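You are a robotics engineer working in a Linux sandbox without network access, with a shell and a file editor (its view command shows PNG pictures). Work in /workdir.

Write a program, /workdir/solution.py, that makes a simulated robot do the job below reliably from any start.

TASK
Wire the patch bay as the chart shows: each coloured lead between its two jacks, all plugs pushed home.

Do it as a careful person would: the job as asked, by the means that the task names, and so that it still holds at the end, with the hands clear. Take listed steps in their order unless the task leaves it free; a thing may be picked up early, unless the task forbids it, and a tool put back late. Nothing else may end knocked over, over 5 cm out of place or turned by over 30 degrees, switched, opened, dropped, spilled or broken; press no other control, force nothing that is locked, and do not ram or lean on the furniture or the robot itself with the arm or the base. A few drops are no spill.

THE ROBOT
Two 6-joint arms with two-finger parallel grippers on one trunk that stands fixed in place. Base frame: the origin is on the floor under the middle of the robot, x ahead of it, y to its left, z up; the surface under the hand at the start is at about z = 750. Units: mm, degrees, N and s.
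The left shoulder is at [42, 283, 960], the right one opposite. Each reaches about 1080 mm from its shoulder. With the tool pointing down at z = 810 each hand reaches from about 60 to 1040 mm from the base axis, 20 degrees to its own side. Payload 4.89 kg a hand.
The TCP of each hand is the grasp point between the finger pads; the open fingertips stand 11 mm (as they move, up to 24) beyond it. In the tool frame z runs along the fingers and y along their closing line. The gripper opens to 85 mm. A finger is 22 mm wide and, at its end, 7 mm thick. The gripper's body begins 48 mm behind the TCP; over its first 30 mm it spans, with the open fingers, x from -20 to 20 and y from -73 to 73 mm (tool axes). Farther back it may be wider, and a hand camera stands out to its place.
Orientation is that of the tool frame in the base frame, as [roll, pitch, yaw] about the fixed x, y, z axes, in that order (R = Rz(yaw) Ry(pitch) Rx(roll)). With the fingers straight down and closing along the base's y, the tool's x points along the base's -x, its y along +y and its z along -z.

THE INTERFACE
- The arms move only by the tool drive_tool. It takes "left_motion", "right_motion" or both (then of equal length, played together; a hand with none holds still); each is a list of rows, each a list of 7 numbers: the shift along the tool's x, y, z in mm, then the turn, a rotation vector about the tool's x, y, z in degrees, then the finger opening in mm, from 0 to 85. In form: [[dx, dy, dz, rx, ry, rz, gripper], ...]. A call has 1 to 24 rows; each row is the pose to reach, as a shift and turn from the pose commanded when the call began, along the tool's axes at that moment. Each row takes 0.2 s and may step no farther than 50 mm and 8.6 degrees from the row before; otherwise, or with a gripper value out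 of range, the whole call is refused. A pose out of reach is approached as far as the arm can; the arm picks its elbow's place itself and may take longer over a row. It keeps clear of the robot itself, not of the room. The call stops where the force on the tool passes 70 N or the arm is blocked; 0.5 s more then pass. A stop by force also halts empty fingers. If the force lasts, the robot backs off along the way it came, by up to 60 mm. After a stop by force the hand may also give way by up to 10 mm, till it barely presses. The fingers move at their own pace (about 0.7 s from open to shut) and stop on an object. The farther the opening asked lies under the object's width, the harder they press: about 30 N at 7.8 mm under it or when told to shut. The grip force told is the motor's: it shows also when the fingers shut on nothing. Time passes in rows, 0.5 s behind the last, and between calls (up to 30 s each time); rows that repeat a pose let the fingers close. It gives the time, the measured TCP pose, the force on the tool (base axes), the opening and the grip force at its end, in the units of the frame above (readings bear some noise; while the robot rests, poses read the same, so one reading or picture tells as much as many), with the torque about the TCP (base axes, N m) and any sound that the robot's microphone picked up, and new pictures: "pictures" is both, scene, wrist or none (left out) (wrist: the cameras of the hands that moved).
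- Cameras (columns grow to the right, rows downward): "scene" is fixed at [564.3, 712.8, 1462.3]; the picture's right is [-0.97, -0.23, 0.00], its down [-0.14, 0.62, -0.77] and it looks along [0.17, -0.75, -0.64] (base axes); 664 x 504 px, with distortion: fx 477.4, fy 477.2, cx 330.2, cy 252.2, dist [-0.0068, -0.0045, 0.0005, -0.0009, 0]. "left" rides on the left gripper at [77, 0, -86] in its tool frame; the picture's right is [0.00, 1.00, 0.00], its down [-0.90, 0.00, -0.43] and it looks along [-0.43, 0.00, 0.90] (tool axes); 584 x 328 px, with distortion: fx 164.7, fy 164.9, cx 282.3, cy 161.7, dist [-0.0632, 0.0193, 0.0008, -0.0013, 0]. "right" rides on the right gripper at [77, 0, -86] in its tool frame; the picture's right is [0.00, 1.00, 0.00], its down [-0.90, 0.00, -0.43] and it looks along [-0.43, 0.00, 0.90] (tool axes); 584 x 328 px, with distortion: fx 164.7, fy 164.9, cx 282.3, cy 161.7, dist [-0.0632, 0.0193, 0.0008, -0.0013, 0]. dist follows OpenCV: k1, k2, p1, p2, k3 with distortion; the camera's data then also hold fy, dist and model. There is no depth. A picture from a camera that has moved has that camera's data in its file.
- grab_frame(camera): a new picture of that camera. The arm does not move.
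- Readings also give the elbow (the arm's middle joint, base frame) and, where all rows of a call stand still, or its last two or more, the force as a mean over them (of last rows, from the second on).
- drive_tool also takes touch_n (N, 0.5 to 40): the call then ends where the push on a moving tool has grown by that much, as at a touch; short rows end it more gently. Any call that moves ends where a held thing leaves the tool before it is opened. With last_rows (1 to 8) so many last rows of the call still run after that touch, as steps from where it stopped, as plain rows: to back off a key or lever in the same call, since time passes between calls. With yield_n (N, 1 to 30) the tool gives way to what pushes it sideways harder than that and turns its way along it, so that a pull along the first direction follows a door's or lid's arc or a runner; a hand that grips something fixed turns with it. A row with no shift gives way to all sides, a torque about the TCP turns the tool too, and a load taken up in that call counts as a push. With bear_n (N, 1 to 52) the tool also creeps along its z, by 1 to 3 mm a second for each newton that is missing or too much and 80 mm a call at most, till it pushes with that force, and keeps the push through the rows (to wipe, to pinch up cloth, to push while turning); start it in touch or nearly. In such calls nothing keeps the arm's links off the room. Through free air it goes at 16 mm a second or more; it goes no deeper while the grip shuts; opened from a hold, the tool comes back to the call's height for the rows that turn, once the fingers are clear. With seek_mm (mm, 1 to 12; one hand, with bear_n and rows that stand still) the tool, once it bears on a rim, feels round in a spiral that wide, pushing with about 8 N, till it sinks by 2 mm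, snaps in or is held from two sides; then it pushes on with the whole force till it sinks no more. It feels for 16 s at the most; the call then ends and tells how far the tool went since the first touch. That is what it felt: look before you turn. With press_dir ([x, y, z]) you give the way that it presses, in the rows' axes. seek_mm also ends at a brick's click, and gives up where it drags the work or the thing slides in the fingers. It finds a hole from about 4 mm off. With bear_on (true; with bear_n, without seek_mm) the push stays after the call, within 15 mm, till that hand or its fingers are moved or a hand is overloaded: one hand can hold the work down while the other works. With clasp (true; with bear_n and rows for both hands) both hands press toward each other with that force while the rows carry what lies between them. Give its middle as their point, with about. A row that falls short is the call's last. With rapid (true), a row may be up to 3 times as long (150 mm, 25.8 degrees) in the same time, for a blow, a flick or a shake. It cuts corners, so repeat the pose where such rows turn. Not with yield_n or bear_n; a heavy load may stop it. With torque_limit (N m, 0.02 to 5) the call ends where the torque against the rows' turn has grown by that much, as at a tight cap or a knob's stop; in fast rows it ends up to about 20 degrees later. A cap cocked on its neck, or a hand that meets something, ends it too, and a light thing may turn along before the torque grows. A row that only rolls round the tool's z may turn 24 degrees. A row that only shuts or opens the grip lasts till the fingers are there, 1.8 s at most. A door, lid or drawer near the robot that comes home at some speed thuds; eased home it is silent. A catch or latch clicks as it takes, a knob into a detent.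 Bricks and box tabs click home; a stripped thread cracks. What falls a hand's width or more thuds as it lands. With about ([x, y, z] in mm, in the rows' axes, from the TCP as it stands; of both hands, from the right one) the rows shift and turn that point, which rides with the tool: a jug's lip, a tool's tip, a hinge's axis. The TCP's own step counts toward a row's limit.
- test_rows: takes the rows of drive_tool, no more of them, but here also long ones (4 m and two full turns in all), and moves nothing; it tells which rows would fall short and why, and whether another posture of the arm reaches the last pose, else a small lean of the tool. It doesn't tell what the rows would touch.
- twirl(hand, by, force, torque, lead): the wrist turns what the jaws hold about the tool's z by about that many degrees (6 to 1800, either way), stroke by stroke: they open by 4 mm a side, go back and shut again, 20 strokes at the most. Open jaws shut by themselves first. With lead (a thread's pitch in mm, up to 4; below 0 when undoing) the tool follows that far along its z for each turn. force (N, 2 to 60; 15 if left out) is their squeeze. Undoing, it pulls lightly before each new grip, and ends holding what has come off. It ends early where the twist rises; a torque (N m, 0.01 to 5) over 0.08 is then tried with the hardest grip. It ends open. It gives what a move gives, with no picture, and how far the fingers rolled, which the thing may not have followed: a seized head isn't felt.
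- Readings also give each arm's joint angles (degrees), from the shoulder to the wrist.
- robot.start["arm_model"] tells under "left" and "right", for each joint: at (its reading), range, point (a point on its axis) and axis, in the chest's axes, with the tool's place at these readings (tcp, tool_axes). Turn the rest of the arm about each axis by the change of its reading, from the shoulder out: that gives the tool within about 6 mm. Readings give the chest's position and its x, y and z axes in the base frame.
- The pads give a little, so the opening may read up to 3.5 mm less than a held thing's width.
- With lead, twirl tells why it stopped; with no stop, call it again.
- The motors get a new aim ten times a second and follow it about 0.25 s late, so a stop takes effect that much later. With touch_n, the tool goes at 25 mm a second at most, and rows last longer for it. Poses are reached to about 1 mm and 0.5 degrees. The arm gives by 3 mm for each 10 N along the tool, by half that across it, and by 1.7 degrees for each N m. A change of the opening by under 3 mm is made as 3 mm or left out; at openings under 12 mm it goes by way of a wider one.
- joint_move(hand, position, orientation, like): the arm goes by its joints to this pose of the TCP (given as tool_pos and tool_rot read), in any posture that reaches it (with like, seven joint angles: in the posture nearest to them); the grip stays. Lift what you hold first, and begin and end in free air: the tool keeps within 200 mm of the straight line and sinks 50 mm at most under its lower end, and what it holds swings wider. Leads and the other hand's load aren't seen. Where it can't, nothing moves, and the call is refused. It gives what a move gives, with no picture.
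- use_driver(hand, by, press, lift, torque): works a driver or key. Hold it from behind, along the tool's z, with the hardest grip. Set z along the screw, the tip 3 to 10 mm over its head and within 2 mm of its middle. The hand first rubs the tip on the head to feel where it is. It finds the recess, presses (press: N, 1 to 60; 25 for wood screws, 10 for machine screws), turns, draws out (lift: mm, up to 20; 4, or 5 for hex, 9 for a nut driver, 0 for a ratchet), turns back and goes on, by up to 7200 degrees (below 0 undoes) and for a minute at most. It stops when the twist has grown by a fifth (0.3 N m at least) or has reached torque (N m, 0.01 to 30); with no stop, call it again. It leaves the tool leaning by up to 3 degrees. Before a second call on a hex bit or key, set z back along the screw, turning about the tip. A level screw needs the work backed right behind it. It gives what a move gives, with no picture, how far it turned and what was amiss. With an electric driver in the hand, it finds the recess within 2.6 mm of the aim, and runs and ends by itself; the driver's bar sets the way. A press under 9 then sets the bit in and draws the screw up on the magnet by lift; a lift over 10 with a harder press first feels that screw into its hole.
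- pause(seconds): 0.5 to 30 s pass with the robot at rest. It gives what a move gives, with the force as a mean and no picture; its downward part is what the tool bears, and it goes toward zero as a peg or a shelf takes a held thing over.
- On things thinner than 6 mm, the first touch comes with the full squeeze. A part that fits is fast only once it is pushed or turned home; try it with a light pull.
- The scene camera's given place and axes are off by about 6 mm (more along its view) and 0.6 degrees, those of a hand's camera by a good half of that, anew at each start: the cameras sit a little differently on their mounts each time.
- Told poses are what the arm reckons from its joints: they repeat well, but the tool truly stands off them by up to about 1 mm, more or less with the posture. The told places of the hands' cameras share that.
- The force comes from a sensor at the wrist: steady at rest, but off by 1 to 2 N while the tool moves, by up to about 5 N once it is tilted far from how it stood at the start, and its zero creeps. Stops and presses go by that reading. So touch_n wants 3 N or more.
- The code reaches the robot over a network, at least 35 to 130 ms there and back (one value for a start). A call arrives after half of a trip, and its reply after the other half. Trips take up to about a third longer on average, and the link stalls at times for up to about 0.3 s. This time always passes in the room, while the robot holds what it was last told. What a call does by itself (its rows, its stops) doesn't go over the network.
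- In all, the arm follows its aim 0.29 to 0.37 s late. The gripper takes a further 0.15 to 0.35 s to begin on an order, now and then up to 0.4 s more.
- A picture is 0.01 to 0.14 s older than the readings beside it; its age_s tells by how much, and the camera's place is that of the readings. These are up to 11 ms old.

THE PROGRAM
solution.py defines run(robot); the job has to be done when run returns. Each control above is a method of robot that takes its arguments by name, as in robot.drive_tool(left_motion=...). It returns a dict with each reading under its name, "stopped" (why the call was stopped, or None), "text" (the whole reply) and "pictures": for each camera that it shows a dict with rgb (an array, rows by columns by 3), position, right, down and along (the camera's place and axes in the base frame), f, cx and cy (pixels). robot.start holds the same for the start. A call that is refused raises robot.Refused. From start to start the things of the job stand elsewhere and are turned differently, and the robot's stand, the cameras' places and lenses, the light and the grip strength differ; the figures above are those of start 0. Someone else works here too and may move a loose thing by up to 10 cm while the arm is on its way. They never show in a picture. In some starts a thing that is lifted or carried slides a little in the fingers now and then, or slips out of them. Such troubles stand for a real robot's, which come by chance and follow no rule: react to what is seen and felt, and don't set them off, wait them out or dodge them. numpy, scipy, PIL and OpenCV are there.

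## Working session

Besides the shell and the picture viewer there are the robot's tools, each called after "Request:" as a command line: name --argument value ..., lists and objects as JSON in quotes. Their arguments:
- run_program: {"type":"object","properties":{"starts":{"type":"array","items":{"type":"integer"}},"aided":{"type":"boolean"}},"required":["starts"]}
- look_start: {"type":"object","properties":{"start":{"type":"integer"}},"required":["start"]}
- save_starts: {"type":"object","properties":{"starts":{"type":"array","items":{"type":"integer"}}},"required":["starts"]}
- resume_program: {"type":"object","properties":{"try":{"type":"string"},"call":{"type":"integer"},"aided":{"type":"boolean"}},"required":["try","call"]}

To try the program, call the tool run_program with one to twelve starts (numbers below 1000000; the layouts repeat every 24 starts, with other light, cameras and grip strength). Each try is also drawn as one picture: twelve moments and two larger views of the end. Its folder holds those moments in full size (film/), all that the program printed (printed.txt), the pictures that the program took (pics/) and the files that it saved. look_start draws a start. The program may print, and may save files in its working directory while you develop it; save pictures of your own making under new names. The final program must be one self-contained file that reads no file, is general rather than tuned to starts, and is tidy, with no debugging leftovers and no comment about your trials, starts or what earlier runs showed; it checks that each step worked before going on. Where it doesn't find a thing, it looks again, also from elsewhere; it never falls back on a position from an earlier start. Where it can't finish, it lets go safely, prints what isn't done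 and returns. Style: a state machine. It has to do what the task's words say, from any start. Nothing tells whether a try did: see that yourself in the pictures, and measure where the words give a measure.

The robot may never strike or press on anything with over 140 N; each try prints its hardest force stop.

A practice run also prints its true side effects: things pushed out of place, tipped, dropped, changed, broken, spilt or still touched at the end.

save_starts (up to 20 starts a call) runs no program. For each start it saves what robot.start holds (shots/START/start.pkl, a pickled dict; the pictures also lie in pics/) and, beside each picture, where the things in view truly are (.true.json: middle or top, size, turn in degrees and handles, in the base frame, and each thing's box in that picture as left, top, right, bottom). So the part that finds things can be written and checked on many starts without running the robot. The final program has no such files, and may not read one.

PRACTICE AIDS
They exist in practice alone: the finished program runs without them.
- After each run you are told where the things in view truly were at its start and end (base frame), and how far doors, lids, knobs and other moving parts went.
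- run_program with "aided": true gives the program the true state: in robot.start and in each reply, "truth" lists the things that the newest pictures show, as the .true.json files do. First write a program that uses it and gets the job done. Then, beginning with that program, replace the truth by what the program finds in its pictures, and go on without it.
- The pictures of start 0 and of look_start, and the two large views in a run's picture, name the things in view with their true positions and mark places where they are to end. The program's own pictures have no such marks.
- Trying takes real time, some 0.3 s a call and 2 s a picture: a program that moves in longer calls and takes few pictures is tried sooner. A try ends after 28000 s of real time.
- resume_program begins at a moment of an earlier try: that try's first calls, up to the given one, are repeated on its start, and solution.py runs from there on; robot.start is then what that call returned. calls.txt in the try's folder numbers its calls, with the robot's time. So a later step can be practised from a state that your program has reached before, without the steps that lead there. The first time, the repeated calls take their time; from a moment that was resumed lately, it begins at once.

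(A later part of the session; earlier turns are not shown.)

Request:
run_program --starts '[1000,1001,1002,1003,1004,1005,1006,1007,1008,1009,1010,1011]' --aided false

```text
start 1000: the program ran to its end; ended at 2573 s after 1157 calls; force stops 0; side effects: none; picture: runs/036_start1000/film.png
truly, at the start (base frame, mm): red lead middle [636.0, 165.0, 762.0]; red plug middle [642.0, 257.0, 757.0], turned 165.0 degrees; red plug middle [680.0, 248.0, 757.0], turned 166.0 degrees; blue lead middle [677.0, -497.0, 762.0]; blue plug middle [766.0, -523.0, 757.0], turned 62.0 degrees; blue plug middle [748.0, -558.0, 757.0], turned 62.0 degrees; yellow lead middle [798.0, -448.0, 762.0]; yellow plug middle [890.0, -455.0, 757.0], turned 74.0 degrees; yellow plug middle [880.0, -494.0, 757.0], turned 74.0 degrees; green lead middle [882.0, 302.0, 762.0]; green plug middle [790.0, 285.0, 757.0], turned -91.0 degrees; green plug middle [790.0, 325.0, 757.0], turned -91.0 degrees; white lead middle [934.0, 221.0, 762.0]; white plug middle [844.0, 201.0, 757.0], turned -89.0 degrees; white plug middle [842.0, 241.0, 757.0], turned -89.0 degrees; purple lead middle [820.0, -282.0, 762.0]
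truly, at the end (base frame, mm): red lead middle [868.0, 80.0, 900.0]; red plug middle [901.0, 94.0, 809.0], turned 44.0 degrees; red plug middle [831.0, 68.0, 809.0], turned 122.0 degrees; blue lead middle [870.0, 77.0, 897.0]; blue plug middle [893.0, 55.0, 809.0], turned 71.0 degrees; blue plug middle [839.0, 107.0, 809.0], turned 52.0 degrees; yellow lead middle [853.0, -4.0, 900.0]; yellow plug middle [885.0, 16.0, 809.0], turned 46.0 degrees; yellow plug middle [815.0, -11.0, 809.0], turned 45.0 degrees; green lead middle [840.0, -57.0, 899.0]; green plug middle [877.0, -24.0, 809.0], turned 61.0 degrees; green plug middle [799.0, -89.0, 809.0], turned 77.0 degrees; white lead middle [842.0, -67.0, 899.0]; white plug middle [870.0, -63.0, 809.0], turned 58.0 degrees; white plug middle [807.0, -50.0, 809.0], turned 70.0 degrees; purple lead middle [822.0, -163.0, 900.0]

start 1001: the program ran to its end; ended at 2680 s after 1130 calls; force stops 0; side effects: none; picture: runs/036_start1001/film.png
truly, at the start (base frame, mm): red lead middle [631.0, 42.0, 762.0]; red plug middle [621.0, 134.0, 757.0], turned 174.0 degrees; red plug middle [660.0, 131.0, 757.0], turned 174.0 degrees; blue lead middle [733.0, -641.0, 762.0]; blue plug middle [802.0, -579.0, 757.0], turned 120.0 degrees; blue plug middle [823.0, -613.0, 757.0], turned 120.0 degrees; yellow lead middle [807.0, -496.0, 762.0]; yellow plug middle [899.0, -487.0, 757.0], turned 84.0 degrees; yellow plug middle [896.0, -527.0, 757.0], turned 85.0 degrees; green lead middle [882.0, 252.0, 762.0]; green plug middle [790.0, 235.0, 757.0], turned -91.0 degrees; green plug middle [790.0, 275.0, 757.0], turned -91.0 degrees; white lead middle [866.0, 116.0, 758.0]; white plug middle [775.0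, 143.0, 757.0], turned -122.0 degrees; white plug middle [794.0, 178.0, 757.0], turned -119.0 degrees; purple lead middle [792.0, -433.0, 762.0]
truly, at the end (base frame, mm): red lead middle [887.0, 17.0, 899.0]; red plug middle [919.0, 34.0, 809.0], turned 42.0 degrees; red plug middle [846.0, 14.0, 809.0], turned 90.0 degrees; blue lead middle [877.0, 24.0, 898.0]; blue plug middle [908.0, -4.0, 809.0], turned 56.0 degrees; blue plug middle [857.0, 52.0, 809.0], turned 27.0 degrees; yellow lead middle [860.0, -46.0, 898.0]; yellow plug middle [897.0, -42.0, 809.0], turned 97.0 degrees; yellow plug middle [824.0, -63.0, 809.0], turned 72.0 degrees; green lead middle [849.0, -116.0, 898.0]; green plug middle [886.0, -81.0, 809.0], turned 48.0 degrees; green plug middle [802.0, -140.0, 809.0], turned 63.0 degrees; white lead middle [843.0, -111.0, 900.0]; white plug middle [875.0, -119.0, 809.0], turned 76.0 degrees; white plug middle [813.0, -102.0, 809.0], turned 65.0 degrees; purple lead middle [819.0, -215.0, 900.0]
Setback with the yellow lead: the fingers stopped at 0 mm

start 1002: the program ran to its end; ended at 2673 s after 1150 calls; force stops 0; side effects: none; picture: runs/036_start1002/film.png
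truly, at the start (base frame, mm): red lead middle [664.0, 45.0, 762.0]; red plug middle [671.0, 138.0, 757.0], turned 164.0 degrees; red plug middle [709.0, 128.0, 757.0], turned 164.0 degrees; blue lead middle [874.0, -473.0, 762.0]; blue plug middle [966.0, -460.0, 757.0], turned 86.0 degrees; blue plug middle [964.0, -500.0, 757.0], turned 87.0 degrees; yellow lead middle [765.0, -538.0, 762.0]; yellow plug middle [852.0, -507.0, 757.0], turned 98.0 degrees; yellow plug middle [859.0, -547.0, 757.0], turned 98.0 degrees; green lead middle [882.0, 252.0, 762.0]; green plug middle [790.0, 235.0, 757.0], turned -91.0 degrees; green plug middle [790.0, 275.0, 757.0], turned -91.0 degrees; white lead middle [915.0, 100.0, 762.0]; white plug middle [824.0, 116.0, 757.0], turned -111.0 degrees; white plug middle [837.0, 153.0, 757.0], turned -110.0 degrees; purple lead middle [708.0, -450.0, 762.0]
truly, at the end (base frame, mm): red lead middle [815.0, -28.0, 900.0]; red plug middle [840.0, -5.0, 809.0], turned 80.0 degrees; red plug middle [786.0, -58.0, 809.0], turned 178.0 degrees; blue lead middle [820.0, -42.0, 895.0]; blue plug middle [849.0, -44.0, 809.0], turned 92.0 degrees; blue plug middle [778.0, -19.0, 809.0], turned 101.0 degrees; yellow lead middle [821.0, -102.0, 897.0]; yellow plug middle [858.0, -83.0, 809.0], turned 67.0 degrees; yellow plug middle [804.0, -136.0, 809.0], turned 44.0 degrees; green lead middle [854.0, -171.0, 898.0]; green plug middle [867.0, -122.0, 809.0], turned 82.0 degrees; green plug middle [822.0, -214.0, 809.0], turned 83.0 degrees; white lead middle [847.0, -174.0, 900.0]; white plug middle [876.0, -161.0, 809.0], turned 74.0 degrees; white plug middle [813.0, -175.0, 809.0], turned 89.0 degrees; purple lead middle [873.0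, -272.0, 900.0]

start 1003: the program ran to its end; ended at 2578 s after 1080 calls; force stops 0; side effects: none; picture: runs/036_start1003/film.png
truly, at the start (base frame, mm): red lead middle [654.0, 38.0, 762.0]; red plug middle [641.0, 130.0, 757.0], turned 176.0 degrees; red plug middle [681.0, 128.0, 757.0], turned 176.0 degrees; blue lead middle [882.0, -628.0, 762.0]; blue plug middle [960.0, -577.0, 757.0], turned 111.0 degrees; blue plug middle [975.0, -614.0, 757.0], turned 111.0 degrees; yellow lead middle [850.0, -519.0, 762.0]; yellow plug middle [937.0, -485.0, 757.0], turned 100.0 degrees; yellow plug middle [945.0, -524.0, 757.0], turned 100.0 degrees; green lead middle [882.0, 252.0, 762.0]; green plug middle [790.0, 235.0, 757.0], turned -91.0 degrees; green plug middle [790.0, 275.0, 757.0], turned -91.0 degrees; white lead middle [943.0, 215.0, 762.0]; white plug middle [875.0, 151.0, 757.0], turned -58.0 degrees; white plug middle [853.0, 184.0, 757.0], turned -58.0 degrees; purple lead middle [613.0, -395.0, 762.0]
truly, at the end (base frame, mm): red lead middle [812.0, 19.0, 899.0]; red plug middle [831.0, 49.0, 809.0], turned 74.0 degrees; red plug middle [778.0, -4.0, 809.0], turned 133.0 degrees; blue lead middle [800.0, 25.0, 898.0]; blue plug middle [840.0, 10.0, 809.0], turned 73.0 degrees; blue plug middle [769.0, 35.0, 809.0], turned 27.0 degrees; yellow lead middle [827.0, -60.0, 900.0]; yellow plug middle [849.0, -29.0, 809.0], turned 73.0 degrees; yellow plug middle [796.0, -82.0, 809.0], turned 79.0 degrees; green lead middle [846.0, -116.0, 898.0]; green plug middle [858.0, -68.0, 809.0], turned 87.0 degrees; green plug middle [814.0, -160.0, 809.0], turned 104.0 degrees; white lead middle [838.0, -120.0, 900.0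]; white plug middle [867.0, -106.0, 809.0], turned 79.0 degrees; white plug middle [805.0, -121.0, 809.0], turned 89.0 degrees; purple lead middle [863.0, -217.0, 900.0]

start 1004: the program ran to its end; ended at 2530 s after 1123 calls; force stops 0; side effects: none; picture: runs/036_start1004/film.png
truly, at the start (base frame, mm): red lead middle [724.0, 232.0, 762.0]; red plug middle [668.0, 306.0, 757.0], turned -154.0 degrees; red plug middle [704.0, 324.0, 757.0], turned -154.0 degrees; blue lead middle [892.0, -543.0, 762.0]; blue plug middle [979.0, -511.0, 757.0], turned 97.0 degrees; blue plug middle [985.0, -551.0, 757.0], turned 98.0 degrees; yellow lead middle [887.0, -391.0, 754.0]; yellow plug middle [980.0, -412.0, 757.0], turned 60.0 degrees; yellow plug middle [962.0, -447.0, 757.0], turned 60.0 degrees; green lead middle [932.0, 302.0, 762.0]; green plug middle [840.0, 285.0, 757.0], turned -91.0 degrees; green plug middle [840.0, 325.0, 757.0], turned -91.0 degrees; white lead middle [914.0, 208.0, 762.0]; white plug middle [853.0, 138.0, 757.0], turned -53.0 degrees; white plug middle [828.0, 169.0, 757.0], turned -53.0 degrees; purple lead middle [804.0, -331.0, 762.0]
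truly, at the end (base frame, mm): red lead middle [878.0, 16.0, 899.0]; red plug middle [905.0, 43.0, 809.0], turned 44.0 degrees; red plug middle [841.0, 3.0, 809.0], turned 64.0 degrees; blue lead middle [871.0, 18.0, 899.0]; blue plug middle [905.0, 3.0, 809.0], turned 55.0 degrees; blue plug middle [841.0, 43.0, 809.0], turned 58.0 degrees; yellow lead middle [866.0, -45.0, 898.0]; yellow plug middle [906.0, -37.0, 809.0], turned 86.0 degrees; yellow plug middle [842.0, -77.0, 809.0], turned 81.0 degrees; green lead middle [883.0, -122.0, 898.0]; green plug middle [906.0, -77.0, 809.0], turned 70.0 degrees; green plug middle [843.0, -157.0, 809.0], turned 80.0 degrees; white lead middle [875.0, -123.0, 900.0]; white plug middle [906.0, -117.0, 809.0], turned 62.0 degrees; white plug middle [843.0, -117.0, 809.0], turned 76.0 degrees; purple lead middle [881.0, -224.0, 900.0]

start 1005: the program ran to its end; ended at 2441 s after 1075 calls; force stops 0; side effects: none; picture: runs/036_start1005/film.png
truly, at the start (base frame, mm): red lead middle [674.0, 272.0, 762.0]; red plug middle [630.0, 354.0, 757.0], turned -163.0 degrees; red plug middle [668.0, 366.0, 757.0], turned -163.0 degrees; blue lead middle [852.0, -458.0, 762.0]; blue plug middle [942.0, -433.0, 757.0], turned 94.0 degrees; blue plug middle [945.0, -473.0, 757.0], turned 94.0 degrees; yellow lead middle [726.0, -403.0, 762.0]; yellow plug middle [817.0, -386.0, 757.0], turned 90.0 degrees; yellow plug middle [817.0, -426.0, 757.0], turned 90.0 degrees; green lead middle [882.0, 352.0, 762.0]; green plug middle [790.0, 335.0, 757.0], turned -91.0 degrees; green plug middle [790.0, 375.0, 757.0], turned -91.0 degrees; white lead middle [896.0, 212.0, 762.0]; white plug middle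 [809.0, 178.0, 757.0], turned -80.0 degrees; white plug middle [802.0, 217.0, 757.0], turned -80.0 degrees; purple lead middle [687.0, -356.0, 762.0]
truly, at the end (base frame, mm): red lead middle [820.0, 71.0, 899.0]; red plug middle [843.0, 100.0, 809.0], turned 56.0 degrees; red plug middle [783.0, 55.0, 809.0], turned 80.0 degrees; blue lead middle [814.0, 72.0, 898.0]; blue plug middle [847.0, 61.0, 809.0], turned 66.0 degrees; blue plug middle [780.0, 95.0, 809.0], turned 77.0 degrees; yellow lead middle [826.0, -4.0, 900.0]; yellow plug middle [851.0, 21.0, 809.0], turned 78.0 degrees; yellow plug middle [790.0, -25.0, 809.0], turned 86.0 degrees; green lead middle [835.0, -65.0, 898.0]; green plug middle [854.0, -19.0, 809.0], turned 87.0 degrees; green plug middle [798.0, -104.0, 809.0], turned 80.0 degrees; white lead middle [827.0, -67.0, 900.0]; white plug middle [858.0, -59.0, 809.0], turned 77.0 degrees; white plug middle [794.0, -65.0, 809.0], turned 83.0 degrees; purple lead middle [843.0, -168.0, 899.0]

start 1006: the program ran to its end; ended at 2508 s after 1083 calls; force stops 0; side effects: none; picture: runs/036_start1006/film.png
truly, at the start (base frame, mm): red lead middle [717.0, 201.0, 762.0]; red plug middle [671.0, 281.0, 757.0], turned -162.0 degrees; red plug middle [709.0, 295.0, 757.0], turned -162.0 degrees; blue lead middle [795.0, -517.0, 762.0]; blue plug middle [888.0, -519.0, 757.0], turned 78.0 degrees; blue plug middle [880.0, -559.0, 757.0], turned 78.0 degrees; yellow lead middle [768.0, -458.0, 762.0]; yellow plug middle [858.0, -436.0, 757.0], turned 93.0 degrees; yellow plug middle [861.0, -476.0, 757.0], turned 94.0 degrees; green lead middle [932.0, 302.0, 762.0]; green plug middle [840.0, 285.0, 757.0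], turned -91.0 degrees; green plug middle [840.0, 325.0, 757.0], turned -91.0 degrees; white lead middle [1028.0, 183.0, 762.0]; white plug middle [943.0, 147.0, 757.0], turned -78.0 degrees; white plug middle [934.0, 186.0, 757.0], turned -78.0 degrees; purple lead middle [799.0, -294.0, 762.0]
truly, at the end (base frame, mm): red lead middle [863.0, 38.0, 900.0]; red plug middle [892.0, 55.0, 809.0], turned 67.0 degrees; red plug middle [830.0, 13.0, 809.0], turned -177.0 degrees; blue lead middle [867.0, 19.0, 895.0]; blue plug middle [894.0, 15.0, 809.0], turned 62.0 degrees; blue plug middle [829.0, 52.0, 809.0], turned 68.0 degrees; yellow lead middle [870.0, -51.0, 900.0]; yellow plug middle [895.0, -25.0, 809.0], turned 73.0 degrees; yellow plug middle [833.0, -68.0, 809.0], turned 80.0 degrees; green lead middle [876.0, -112.0, 898.0]; green plug middle [897.0, -65.0, 809.0], turned 74.0 degrees; green plug middle [836.0, -147.0, 809.0], turned 88.0 degrees; white lead middle [868.0, -113.0, 900.0]; white plug middle [898.0, -105.0, 809.0], turned 63.0 degrees; white plug middle [834.0, -107.0, 809.0], turned 74.0 degrees; purple lead middle [874.0, -214.0, 900.0]

start 1007: the program ran to its end; ended at 2667 s after 1125 calls; force stops 0; side effects: none; picture: runs/036_start1007/film.png
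truly, at the start (base frame, mm): red lead middle [714.0, 207.0, 762.0]; red plug middle [668.0, 288.0, 757.0], turned -161.0 degrees; red plug middle [705.0, 301.0, 757.0], turned -161.0 degrees; blue lead middle [662.0, -425.0, 762.0]; blue plug middle [748.0, -458.0, 757.0], turned 58.0 degrees; blue plug middle [728.0, -492.0, 757.0], turned 58.0 degrees; yellow lead middle [775.0, -403.0, 762.0]; yellow plug middle [867.0, -417.0, 757.0], turned 70.0 degrees; yellow plug middle [853.0, -455.0, 757.0], turned 70.0 degrees; green lead middle [884.0, 347.0, 762.0]; green plug middle [790.0, 335.0, 757.0], turned -97.0 degrees; green plug middle [799.0, 398.0, 757.0], turned -103.0 degrees; white lead middle [923.0, 280.0, 762.0]; white plug middle [833.0, 257.0, 757.0], turned -87.0 degrees; white plug middle [830.0, 297.0, 757.0], turned -87.0 degrees; purple lead middle [753.0, -271.0, 762.0]
truly, at the end (base frame, mm): red lead middle [864.0, 131.0, 900.0]; red plug middle [894.0, 152.0, 809.0], turned 62.0 degrees; red plug middle [834.0, 106.0, 809.0], turned 145.0 degrees; blue lead middle [869.0, 118.0, 897.0]; blue plug middle [898.0, 112.0, 809.0], turned 71.0 degrees; blue plug middle [830.0, 146.0, 809.0], turned 63.0 degrees; yellow lead middle [875.0, 45.0, 900.0]; yellow plug middle [901.0, 72.0, 809.0], turned 69.0 degrees; yellow plug middle [841.0, 26.0, 809.0], turned 56.0 degrees; green lead middle [879.0, -12.0, 899.0]; green plug middle [905.0, 32.0, 809.0], turned 74.0 degrees; green plug middle [849.0, -53.0, 809.0], turned 91.0 degrees; white lead middle [884.0, -20.0, 898.0]; white plug middle [909.0, -7.0, 809.0], turned 75.0 degrees; white plug middle [846.0, -13.0, 809.0], turned 80.0 degrees; purple lead middle [891.0, -115.0, 900.0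]
Setback with the red lead: no free way was found

start 1008: the program ran to its end; ended at 2692 s after 1163 calls; force stops 0; side effects: none; picture: runs/036_start1008/film.png
truly, at the start (base frame, mm): red lead middle [697.0, 156.0, 762.0]; red plug middle [645.0, 232.0, 757.0], turned -157.0 degrees; red plug middle [681.0, 249.0, 757.0], turned -156.0 degrees; blue lead middle [847.0, -541.0, 756.0]; blue plug middle [940.0, -553.0, 757.0], turned 68.0 degrees; blue plug middle [927.0, -591.0, 757.0], turned 71.0 degrees; yellow lead middle [735.0, -526.0, 762.0]; yellow plug middle [820.0, -491.0, 757.0], turned 102.0 degrees; yellow plug middle [830.0, -523.0, 760.0], turned 96.0 degrees; green lead middle [882.0, 252.0, 762.0]; green plug middle [790.0, 235.0, 757.0], turned -91.0 degrees; green plug middle [790.0, 275.0, 757.0], turned -91.0 degrees; white lead middle [865.0, 190.0, 762.0]; white plug middle [785.0, 143.0, 757.0], turned -71.0 degrees; white plug middle [771.0, 180.0, 757.0], turned -71.0 degrees; purple lead middle [631.0, -415.0, 762.0]
truly, at the end (base frame, mm): red lead middle [891.0, 5.0, 899.0]; red plug middle [923.0, 25.0, 809.0], turned 27.0 degrees; red plug middle [851.0, 2.0, 809.0], turned 63.0 degrees; blue lead middle [889.0, 16.0, 900.0]; blue plug middle [913.0, -13.0, 809.0], turned 78.0 degrees; blue plug middle [861.0, 40.0, 809.0], turned 58.0 degrees; yellow lead middle [872.0, -71.0, 900.0]; yellow plug middle [904.0, -52.0, 809.0], turned 57.0 degrees; yellow plug middle [832.0, -76.0, 809.0], turned 74.0 degrees; green lead middle [860.0, -129.0, 898.0]; green plug middle [895.0, -91.0, 809.0], turned 49.0 degrees; green plug middle [814.0, -154.0, 809.0], turned 65.0 degrees; white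 lead middle [855.0, -128.0, 900.0]; white plug middle [885.0, -130.0, 809.0], turned 67.0 degrees; white plug middle [823.0, -115.0, 809.0], turned 79.0 degrees; purple lead middle [834.0, -228.0, 900.0]

start 1009: the program ran to its end; ended at 2405 s after 1010 calls; force stops 0; side effects: none; picture: runs/036_start1009/film.png
truly, at the start (base frame, mm): red lead middle [651.0, 119.0, 762.0]; red plug middle [690.0, 203.0, 757.0], turned 144.0 degrees; red plug middle [722.0, 180.0, 757.0], turned 144.0 degrees; blue lead middle [916.0, -446.0, 754.0]; blue plug middle [1007.0, -470.0, 757.0], turned 59.0 degrees; blue plug middle [989.0, -506.0, 757.0], turned 64.0 degrees; yellow lead middle [807.0, -459.0, 762.0]; yellow plug middle [897.0, -435.0, 757.0], turned 117.0 degrees; yellow plug middle [900.0, -475.0, 757.0], turned 85.0 degrees; green lead middle [919.0, 322.0, 762.0]; green plug middle [837.0, 286.0, 757.0], turned -77.0 degrees; green plug middle [828.0, 298.0, 757.0], turned -63.0 degrees; white lead middle [895.0, 188.0, 762.0]; white plug middle [803.0, 191.0, 757.0], turned -103.0 degrees; white plug middle [811.0, 230.0, 757.0], turned -103.0 degrees; purple lead middle [671.0, -344.0, 762.0]
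truly, at the end (base frame, mm): red lead middle [892.0, 37.0, 900.0]; red plug middle [926.0, 50.0, 809.0], turned 63.0 degrees; red plug middle [858.0, 19.0, 809.0], turned 157.0 degrees; blue lead middle [898.0, 33.0, 899.0]; blue plug middle [921.0, 10.0, 809.0], turned 86.0 degrees; blue plug middle [863.0, 58.0, 809.0], turned 76.0 degrees; yellow lead middle [884.0, -51.0, 900.0]; yellow plug middle [916.0, -29.0, 809.0], turned 61.0 degrees; yellow plug middle [847.0, -61.0, 809.0], turned 64.0 degrees; green lead middle [876.0, -105.0, 899.0]; green plug middle [911.0, -69.0, 809.0], turned 64.0 degrees; green plug middle [837.0, -140.0, 809.0], turned 88.0 degrees; white lead middle [879.0, -116.0, 898.0]; white plug middle [906.0, -109.0, 809.0], turned 62.0 degrees; white plug middle [843.0, -100.0, 809.0], turned 64.0 degrees; purple lead middle [865.0, -210.0, 900.0]

start 1010: the program ran to its end; ended at 2707 s after 1175 calls; force stops 0; side effects: none; picture: runs/036_start1010/film.png
truly, at the start (base frame, mm): red lead middle [660.0, 152.0, 762.0]; red plug middle [641.0, 243.0, 757.0], turned 180.0 degrees; red plug middle [681.0, 244.0, 757.0], turned 180.0 degrees; blue lead middle [836.0, -457.0, 762.0]; blue plug middle [928.0, -450.0, 757.0], turned 82.0 degrees; blue plug middle [923.0, -490.0, 757.0], turned 82.0 degrees; yellow lead middle [834.0, -360.0, 755.0]; yellow plug middle [928.0, -365.0, 757.0], turned 73.0 degrees; yellow plug middle [919.0, -405.0, 757.0], turned 74.0 degrees; green lead middle [805.0, 350.0, 760.0]; green plug middle [713.0, 370.0, 757.0], turned -114.0 degrees; green plug middle [731.0, 411.0, 759.0], turned -126.0 degrees; white lead middle [943.0, 185.0, 762.0]; white plug middle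 [851.0, 203.0, 757.0], turned -112.0 degrees; white plug middle [865.0, 240.0, 757.0], turned -112.0 degrees; purple lead middle [724.0, -364.0, 762.0]
truly, at the end (base frame, mm): red lead middle [844.0, 52.0, 899.0]; red plug middle [865.0, 83.0, 809.0], turned 64.0 degrees; red plug middle [810.0, 32.0, 809.0], turned 100.0 degrees; blue lead middle [838.0, 53.0, 899.0]; blue plug middle [873.0, 44.0, 809.0], turned 74.0 degrees; blue plug middle [803.0, 71.0, 809.0], turned 70.0 degrees; yellow lead middle [849.0, -16.0, 900.0]; yellow plug middle [880.0, 4.0, 809.0], turned 83.0 degrees; yellow plug middle [824.0, -47.0, 809.0], turned 76.0 degrees; green lead middle [873.0, -83.0, 898.0]; green plug middle [887.0, -35.0, 809.0], turned 74.0 degrees; green plug middle [839.0, -125.0, 809.0], turned 80.0 degrees; white lead middle [866.0, -86.0, 900.0]; white plug middle [895.0, -74.0, 809.0], turned 74.0 degrees; white plug middle [832.0, -86.0, 809.0], turned 91.0 degrees; purple lead middle [885.0, -181.0, 900.0]

start 1011: the program ran to its end; ended at 2541 s after 1105 calls; force stops 0; side effects: none; picture: runs/036_start1011/film.png
truly, at the start (base frame, mm): red lead middle [279.0, 574.0, 762.0]; red plug middle [228.0, 651.0, 757.0], turned -158.0 degrees; red plug middle [264.0, 666.0, 757.0], turned -157.0 degrees; blue lead middle [921.0, 194.0, 762.0]; blue plug middle [945.0, 284.0, 757.0], turned 153.0 degrees; blue plug middle [981.0, 267.0, 757.0], turned 153.0 degrees; yellow lead middle [809.0, 245.0, 762.0]; yellow plug middle [863.0, 321.0, 757.0], turned 133.0 degrees; yellow plug middle [891.0, 292.0, 757.0], turned 133.0 degrees; green lead middle [375.0, 872.0, 762.0]; green plug middle [322.0, 796.0, 757.0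], turned -46.0 degrees; green plug middle [294.0, 824.0, 757.0], turned -46.0 degrees; white lead middle [398.0, 815.0, 761.0]; white plug middle [377.0, 724.0, 757.0], turned -23.0 degrees; white plug middle [340.0, 739.0, 757.0], turned -23.0 degrees; purple lead middle [798.0, 310.0, 762.0]
truly, at the end (base frame, mm): red lead middle [561.0, 647.0, 898.0]; red plug middle [557.0, 610.0, 809.0], turned 38.0 degrees; red plug middle [582.0, 681.0, 809.0], turned -66.0 degrees; blue lead middle [577.0, 639.0, 896.0]; blue plug middle [607.0, 650.0, 809.0], turned 122.0 degrees; blue plug middle [532.0, 641.0, 809.0], turned 129.0 degrees; yellow lead middle [626.0, 582.0, 900.0]; yellow plug middle [632.0, 618.0, 809.0], turned 117.0 degrees; yellow plug middle [607.0, 547.0, 809.0], turned 125.0 degrees; green lead middle [668.0, 538.0, 897.0]; green plug middle [657.0, 587.0, 809.0], turned 115.0 degrees; green plug middle [657.0, 485.0, 809.0], turned 128.0 degrees; white lead middle [659.0, 537.0, 901.0]; white plug middle [682.0, 556.0, 809.0], turned 109.0 degrees; white plug middle [632.0, 516.0, 809.0], turned 87.0 degrees; purple lead middle [727.0, 455.0, 900.0]
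Setback with the white lead: the fingers stopped at 0 mm
```

```bash
cd /workdir; ls runs/036_start1000 runs/036_start1000/film; ls runs/036_start1000/pics | tail -8; tail -5 runs/036_start1000/calls.txt | cut -c1-250; for d in runs/036_*; do echo $d $(grep -c snap $d/calls.txt) $(grep -c pop $d/calls.txt) $(cat $d/printed.txt | wc -l); done
```

```text
runs/036_start1000:
calls.txt
film
film.png
pics
printed.txt
solution.py

runs/036_start1000/film:
00_0s.png
01_92s.png
02_252s.png
03_596s.png
04_851s.png
05_1131s.png
06_1352s.png
07_1578s.png
08_1741s.png
09_1972s.png
10_2180s.png
11_2573s.png
956_right.json
956_right.png
958_right.json
958_right.png
961_right.json
961_right.png
967_right.json
967_right.png
1153 2558.9 s grab_frame
1154 2565.4 s drive_tool
1155 2568.5 s drive_tool
1156 2568.6 s grab_frame
1157 2572.8 s drive_tool
runs/036_start1000 0 0 0
runs/036_start1001 0 0 1
runs/036_start1002 0 0 0
runs/036_start1003 0 0 0
runs/036_start1004 0 0 0
runs/036_start1005 0 0 0
runs/036_start1006 0 0 0
runs/036_start1007 0 0 1
runs/036_start1008 0 0 0
runs/036_start1009 0 0 0
runs/036_start1010 0 0 0
runs/036_start1011 0 0 1
```

View /workdir/runs/036_start1000/film.png

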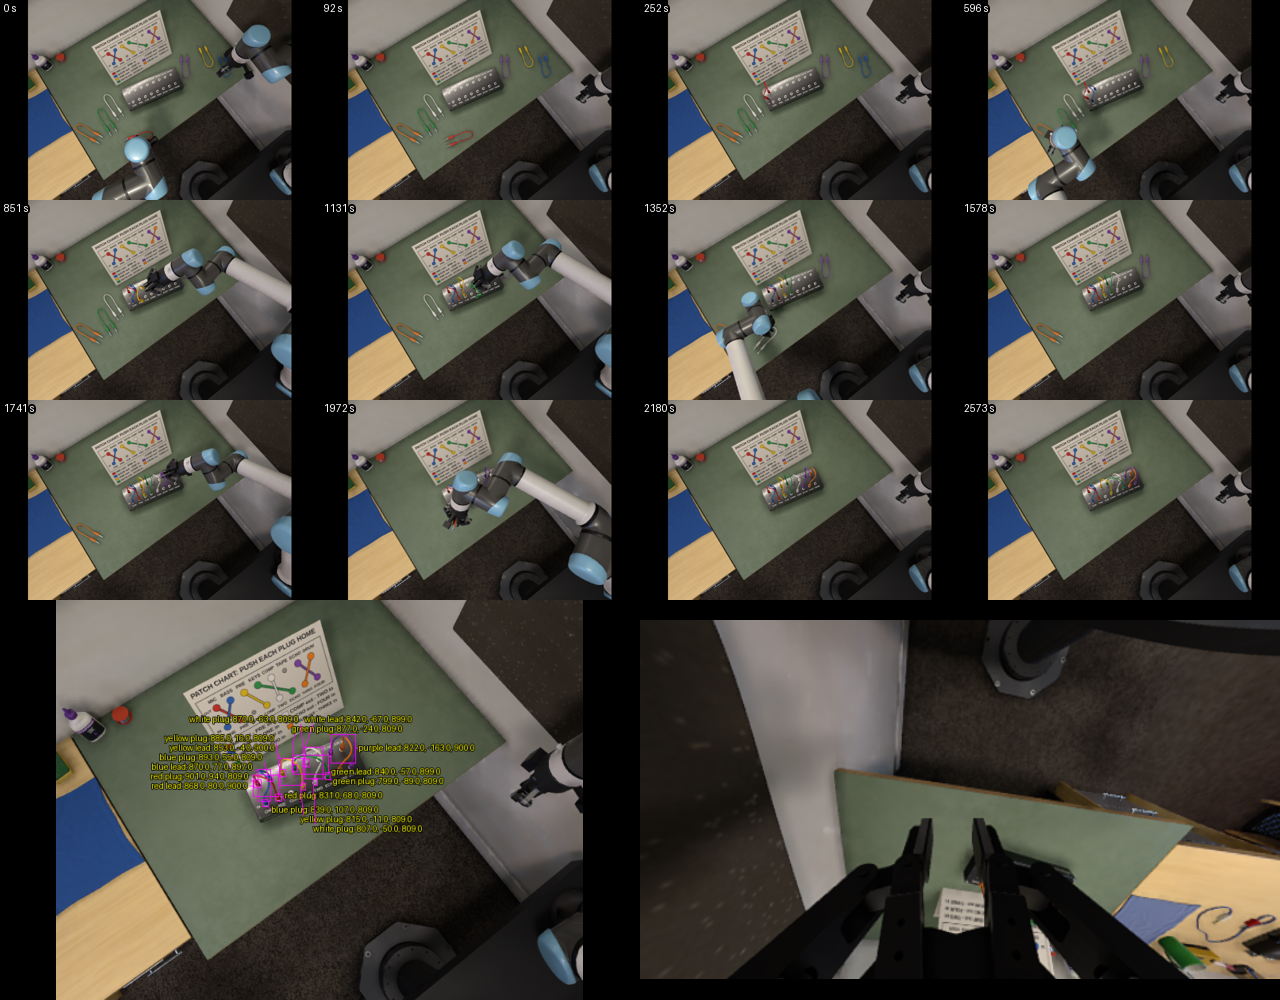

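```bash
cd /workdir; cat > tmp/endv.py <<'EOF'
"""Montage of the last close views (right end of the bay) of each try of a run."""
import sys,glob,re,json,cv2,numpy as np
run=sys.argv[1]; picks=[int(a) for a in sys.argv[2].split(',')]; only=sys.argv[3:] 
tiles=[]
for d in sorted(glob.glob(f'runs/{run}_start*')):
    if only and d.split('start')[1] not in only: continue
    fs=sorted([f for f in glob.glob(d+'/pics/*.png') if not f.endswith('scene.png')],key=lambda f:int(f.split('/')[-1].split('_')[0]))
    for k in picks:
        im=cv2.imread(fs[k])[0:200,150:434]
        im=cv2.resize(im,None,fx=1.35,fy=1.35,interpolation=cv2.INTER_CUBIC)
        cv2.putText(im,d.split('start')[1]+'/'+fs[k].split('/')[-1].split('_')[0],(2,14),0,0.5,(0,255,255),2); tiles.append(im)
n=4
while len(tiles)%n: tiles.append(tiles[0]*0)
cv2.imwrite('tmp/v.png',np.vstack([np.hstack(tiles[i:i+n]) for i in range(0,len(tiles),n)]))
EOF
python3 tmp/endv.py 036 -4,-3,-2,-1 1000 1001 1002 1003
```

```text
(no output)
```

View /workdir/tmp/v.png

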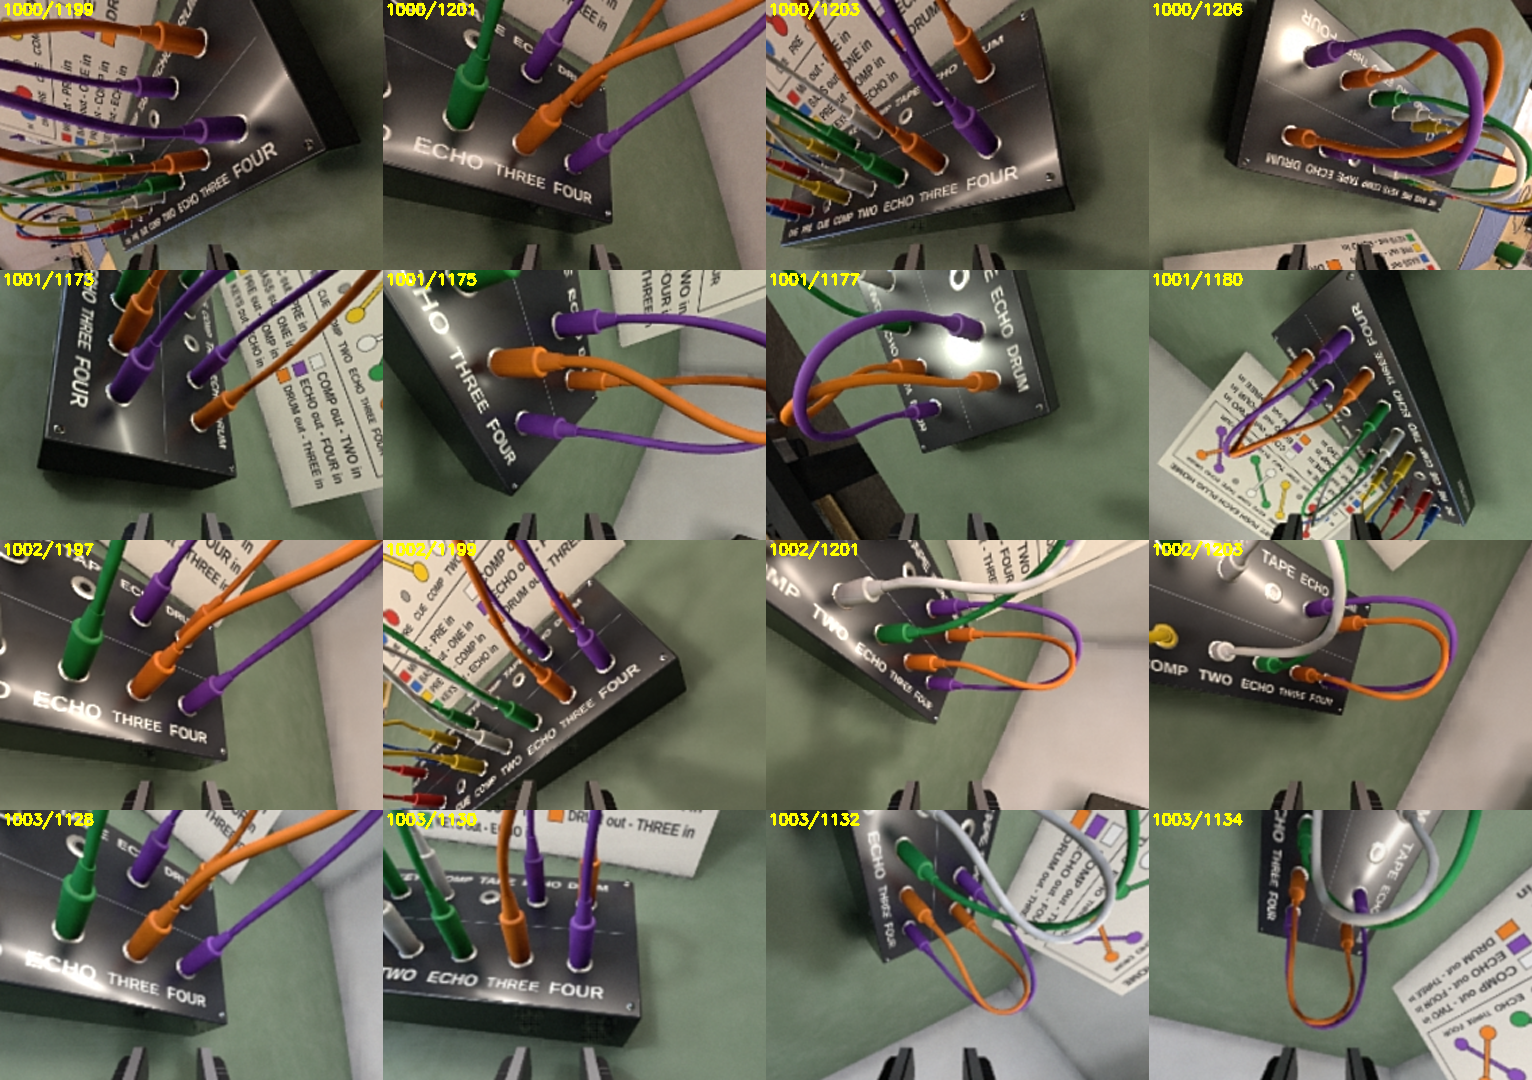

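```bash
cd /workdir; python3 tmp/endv.py 036 -4,-3 1004 1005 1006 1007 1008 1009 1010 1011
```

```text
(no output)
```

View /workdir/tmp/v.png

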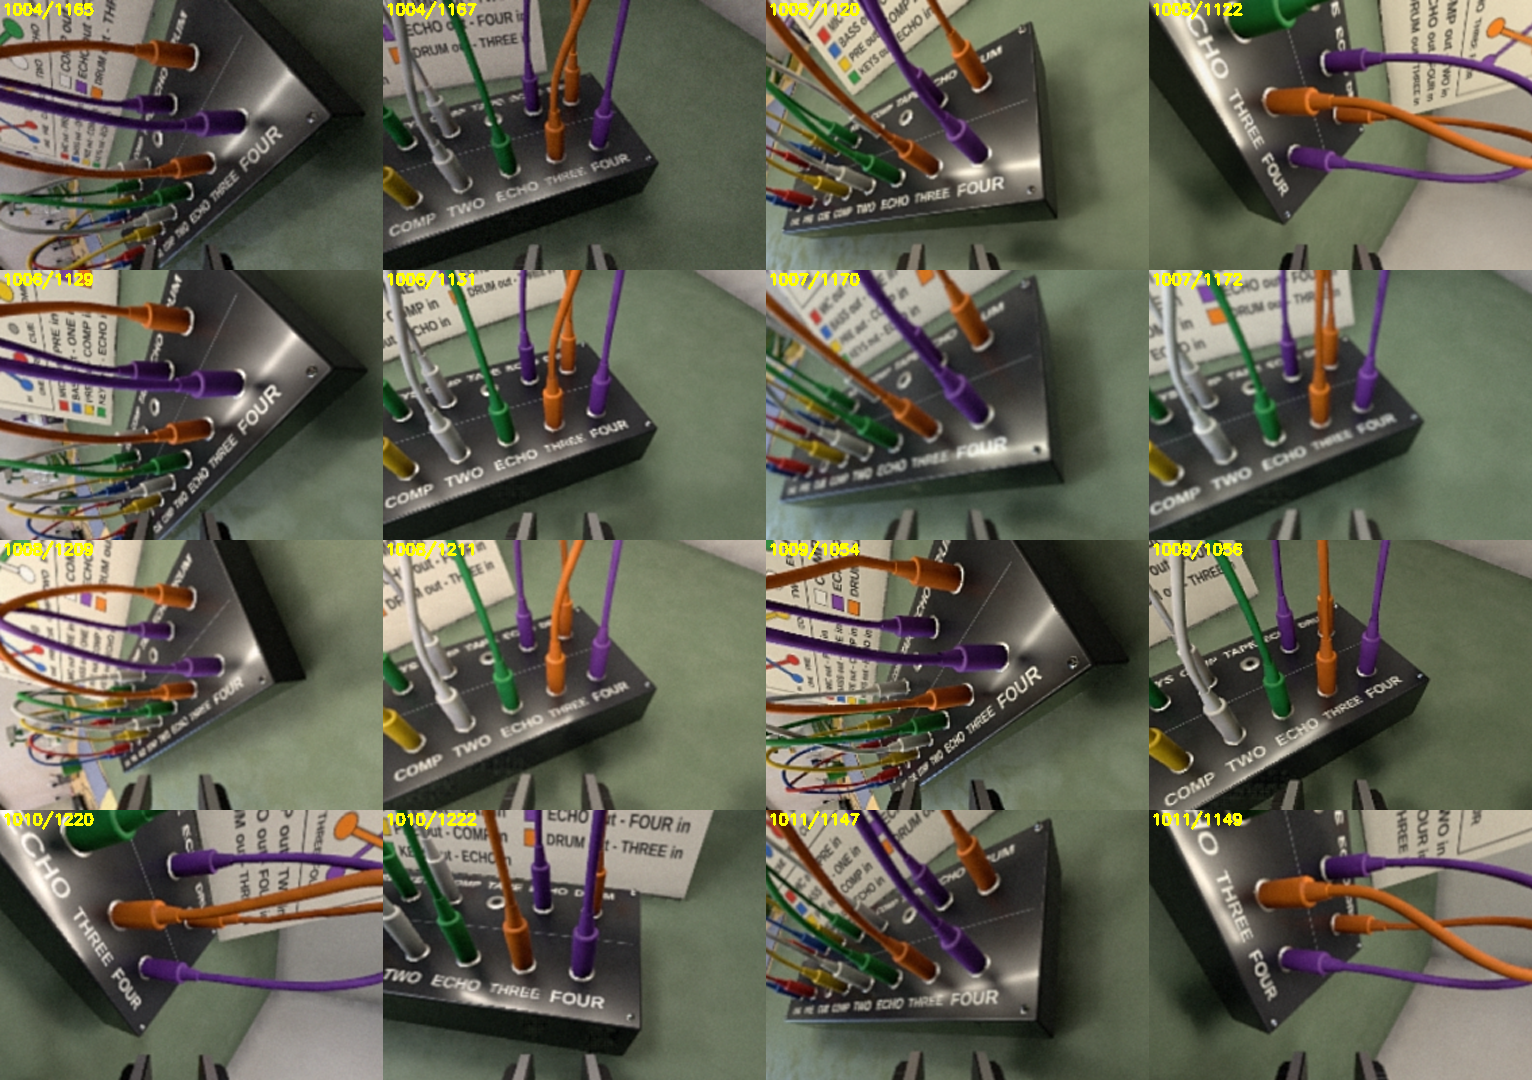

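```bash
cd /workdir; ls -d runs/*_start13 runs/*_start37 runs/*_start61 runs/*_start109 runs/*_start205 runs/*_start253 2>/dev/null; ls shots | head -50 | tr '\n' ' '; for d in runs/*_start253 runs/*_start205 runs/*_start109; do [ -f $d/log.txt ] && echo $d && grep -n "SETBACK\|STATE find_lead white" $d/log.txt | cut -c1-170 | head -20; done
```

```text
runs/016_start13
runs/017_start13
runs/019_start37
runs/034_start13
0 1 10 11 113 115 116 12 13 14 15 16 17 18 19 2 20 200 201 202 203 204 205 206 207 208 209 21 210 211 212 213 214 215 216 217 218 219 22 220 221 222 223 224 225 226 227 228 229 23 
```

Request:
look_start --start 1021

```text
time_s: 0.0
left_tool_pos: [549.2, 111.5, 1029.5]
left_tool_rot: [-180.0, 0.0, 180.0]
left_ft_force: [0.0, 0.0, 0.0]
left_ft_torque: [0.0, 0.0, 0.0]
left_gripper_width: 85.3
left_grasp_force: 0.0
left_joint angles: [18.8, 11.5, 0.0, 94.0, 105.6, 90.0, 18.9]
left_elbow: [137.9, 386.1, 1376.1]
right_tool_pos: [471.3, -303.2, 1022.2]
right_tool_rot: [-180.0, 0.0, 180.0]
right_ft_force: [0.0, 0.0, 0.0]
right_ft_torque: [0.0, 0.0, 0.0]
right_gripper_width: 85.3
right_grasp_force: 0.1
right_joint angles: [-2.4, -9.3, 0.0, 116.3, 107.0, 90.0, -2.4]
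right_elbow: [-8.0, -410.0, 1379.1]
chest position: [0.0, 0.1, 960.1]
chest axes: [[1.0, 0.0, 0.0], [0.0, 1.0, 0.0], [0.0, 0.0, 1.0]]
pictures: runs/037_start1021/pics/000_scene.png, runs/037_start1021/pics/000_right.png, runs/037_start1021/pics/000_left.png
```

```bash
cd /workdir; cat runs/034_start13/log.txt | cut -c1-200 | grep -v "route\|tare" | head -70; ls runs/034_start13/d | head -40 | tr '\n' ' '; cat tmp/x_chart*.py 2>/dev/null | head -80; ls tmp/x_*
```

```text
tmp/x_abort.py
tmp/x_bias.py
tmp/x_flip.py
tmp/x_force.py
tmp/x_hang.py
tmp/x_land.py
tmp/x_park.py
tmp/x_rock.py
tmp/x_slide.pycat: runs/034_start13/log.txt: No such file or directory
ls: cannot access 'runs/034_start13/d': No such file or directory
```

View /workdir/runs/037_start1021/pics/000_scene.png

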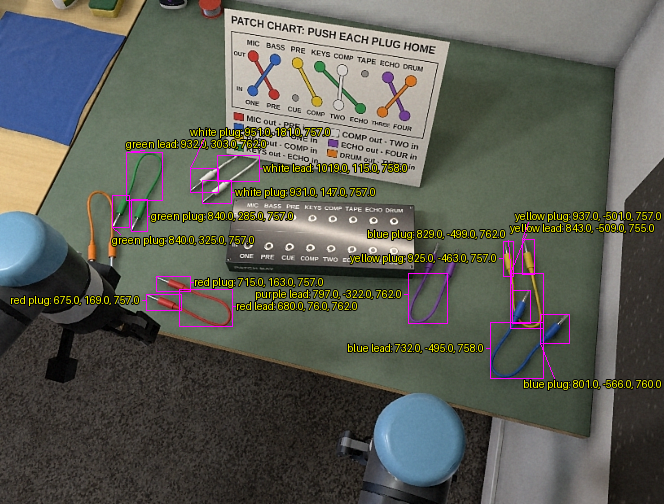

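```bash
cd /workdir; for d in runs/016_start13 runs/017_start13 runs/019_start37; do echo == $d; ls $d; grep -n "SETBACK\|STATE .* white\|STOPPED\|sound\|fixtures: chart" $d/log.txt | cut -c1-170 | grep -A12 -m3 "white" | head -50; done; sed -n '/^class Chart/,/^def search_chart/p' parts/d_room.py
```

```text
== runs/016_start13
calls.txt
d
film
film.png
log.txt
pics
printed.txt
solution.py
346:[ 696.5 c327 p81] STATE find_lead white
353:[ 709.1 c333 p84] STATE plan_lead white
356:[ 709.1 c333 p84] STATE move_lead white
362:[ 733.9 c342 p86] SETBACK the arm fell short
363:[ 733.9 c342 p86] STATE recover white
365:[ 739.1 c343 p86] SETBACK the arm fell short
366:[ 739.1 c343 p86] STATE recover white
368:[ 744.4 c344 p86] SETBACK the arm fell short
369:[ 744.4 c344 p86] STATE recover white
371:[ 745.8 c345 p86]     STOPPED stopped in row 2 (left hand): the force on the tool passed its limit at 74 N (the readings are from after the stop); the commanded pose 
372:[ 745.8 c345 p86] SETBACK stopped in row 2 (left hand): the force on the tool passed its limit at 74 N (the readings are from after the stop); the commanded pose is n
373:[ 745.8 c345 p86] STATE recover white
374:[ 749.1 c347 p86]     sound ['heard: thud']
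375:[ 751.0 c348 p86] STATE choose_lead white
377:[ 754.8 c350 p87]    fixtures: chart [753. -33. 750.] -55.7 0.297
== runs/017_start13
calls.txt
d
film
film.png
log.txt
pics
printed.txt
solution.py
6:[ 695.6 c327 p81] STATE find_lead white
13:[ 708.2 c333 p84] STATE plan_lead white
16:[ 708.2 c333 p84] STATE move_lead white
== runs/019_start37
calls.txt
d
film
film.png
log.txt
pics
printed.txt
solution.py
383:[ 842.7 c375 p83] STATE find_lead white
390:[ 853.7 c381 p86] SETBACK the white lead is caught under the chart
391:[ 853.7 c381 p86] STATE recover white
392:[ 853.7 c381 p86] STATE choose_lead white
394:[ 859.6 c383 p87]    fixtures: chart [1039.  -53.  750.] -87.3 0.739
396:[ 859.6 c383 p87] STATE find_lead white
403:[ 873.5 c389 p90] SETBACK the white lead is caught under the chart
404:[ 873.5 c389 p90] STATE recover white
405:[ 873.5 c389 p90] STATE choose_lead white
407:[ 879.4 c391 p91]    fixtures: chart [1039.  -53.  750.] -87.3 0.739
409:[ 879.4 c391 p91] STATE find_lead white
416:[ 893.3 c397 p94] SETBACK the white lead is caught under the chart
417:[ 893.3 c397 p94] STATE recover white
418:[ 893.3 c397 p94] STATE choose_lead white
420:[ 899.2 c399 p95]    fixtures: chart [1039.  -53.  750.] -87.3 0.739
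class Chart:
    """The leaning chart. Its axes run to the right, up its face and out of it."""

    def __init__(self, foot, yaw):
        self.foot, self.yaw = np.array(foot, float), float(yaw)
        self.axes = frame(UP, heading(yaw)) @ spin([90.0 - CHART_LEAN, 0.0, 0.0])

    def spot(self, row, column):
        return self.foot + self.axes @ [(column - (COLUMNS - 1) / 2) * CHART_PITCH, CHART_ROWS[row], 0.0]

    def pattern(self):
        """The printed jacks count for a place, the paper between them against it."""
        spots = [(row, self.spot(row, column), 1 / len(JACKS)) for row, column in JACKS]
        return spots + [(row, self.spot(row, column - 0.5), -1 / len(JACKS))
                        for row in (OUT, IN) for column in range(COLUMNS + 1)]

    def box(self, border=0.0):
        """The board with the stand behind it."""
        return Box(self.foot + self.axes @ [0.0, CHART_LENGTH / 2, -100.0], self.axes,
                   np.array([CHART_WIDTH / 2, CHART_LENGTH / 2, 100.0]) + border)

    def read(self, view):
        """The wiring {colour: its two jacks}, or None if this view does not show it beyond doubt."""
        patch = plane_grid(np.zeros(3), self.axes, (2.0, 2.0), 2.0).reshape(-1, 3)
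        wiring = {}
        for row, column in JACKS:
            spot = self.spot(row, column) + patch
            beside = np.concatenate([self.spot(row, column + side) + patch for side in (-0.5, 0.5)])
            if view.sample(np.concatenate([spot, beside]), view.clear).min() < 0.9:
                return None
            fits = {colour: view.sample(spot, view.mask(colour)).mean() for colour in HUES}
            colour = max(fits, key=fits.get)
            if fits[colour] < 0.4:
                shade = view.sample(spot, view.grey).mean() / max(np.median(view.sample(beside, view.grey)), 0.01)
                colour = "white" if shade > 0.9 else None
            if colour:
                wiring.setdefault(colour, []).append((row, column))
        return wiring if wiring and all(len(jacks) == 2 for jacks in wiring.values()) else None


def ink(view):
    return cv2.GaussianBlur(np.max([view.mask(colour) for colour in HUES], axis=0), (0, 0), 1.6) * view.clear


def search_chart(view, centre, half, yaws, step=3.0):
```

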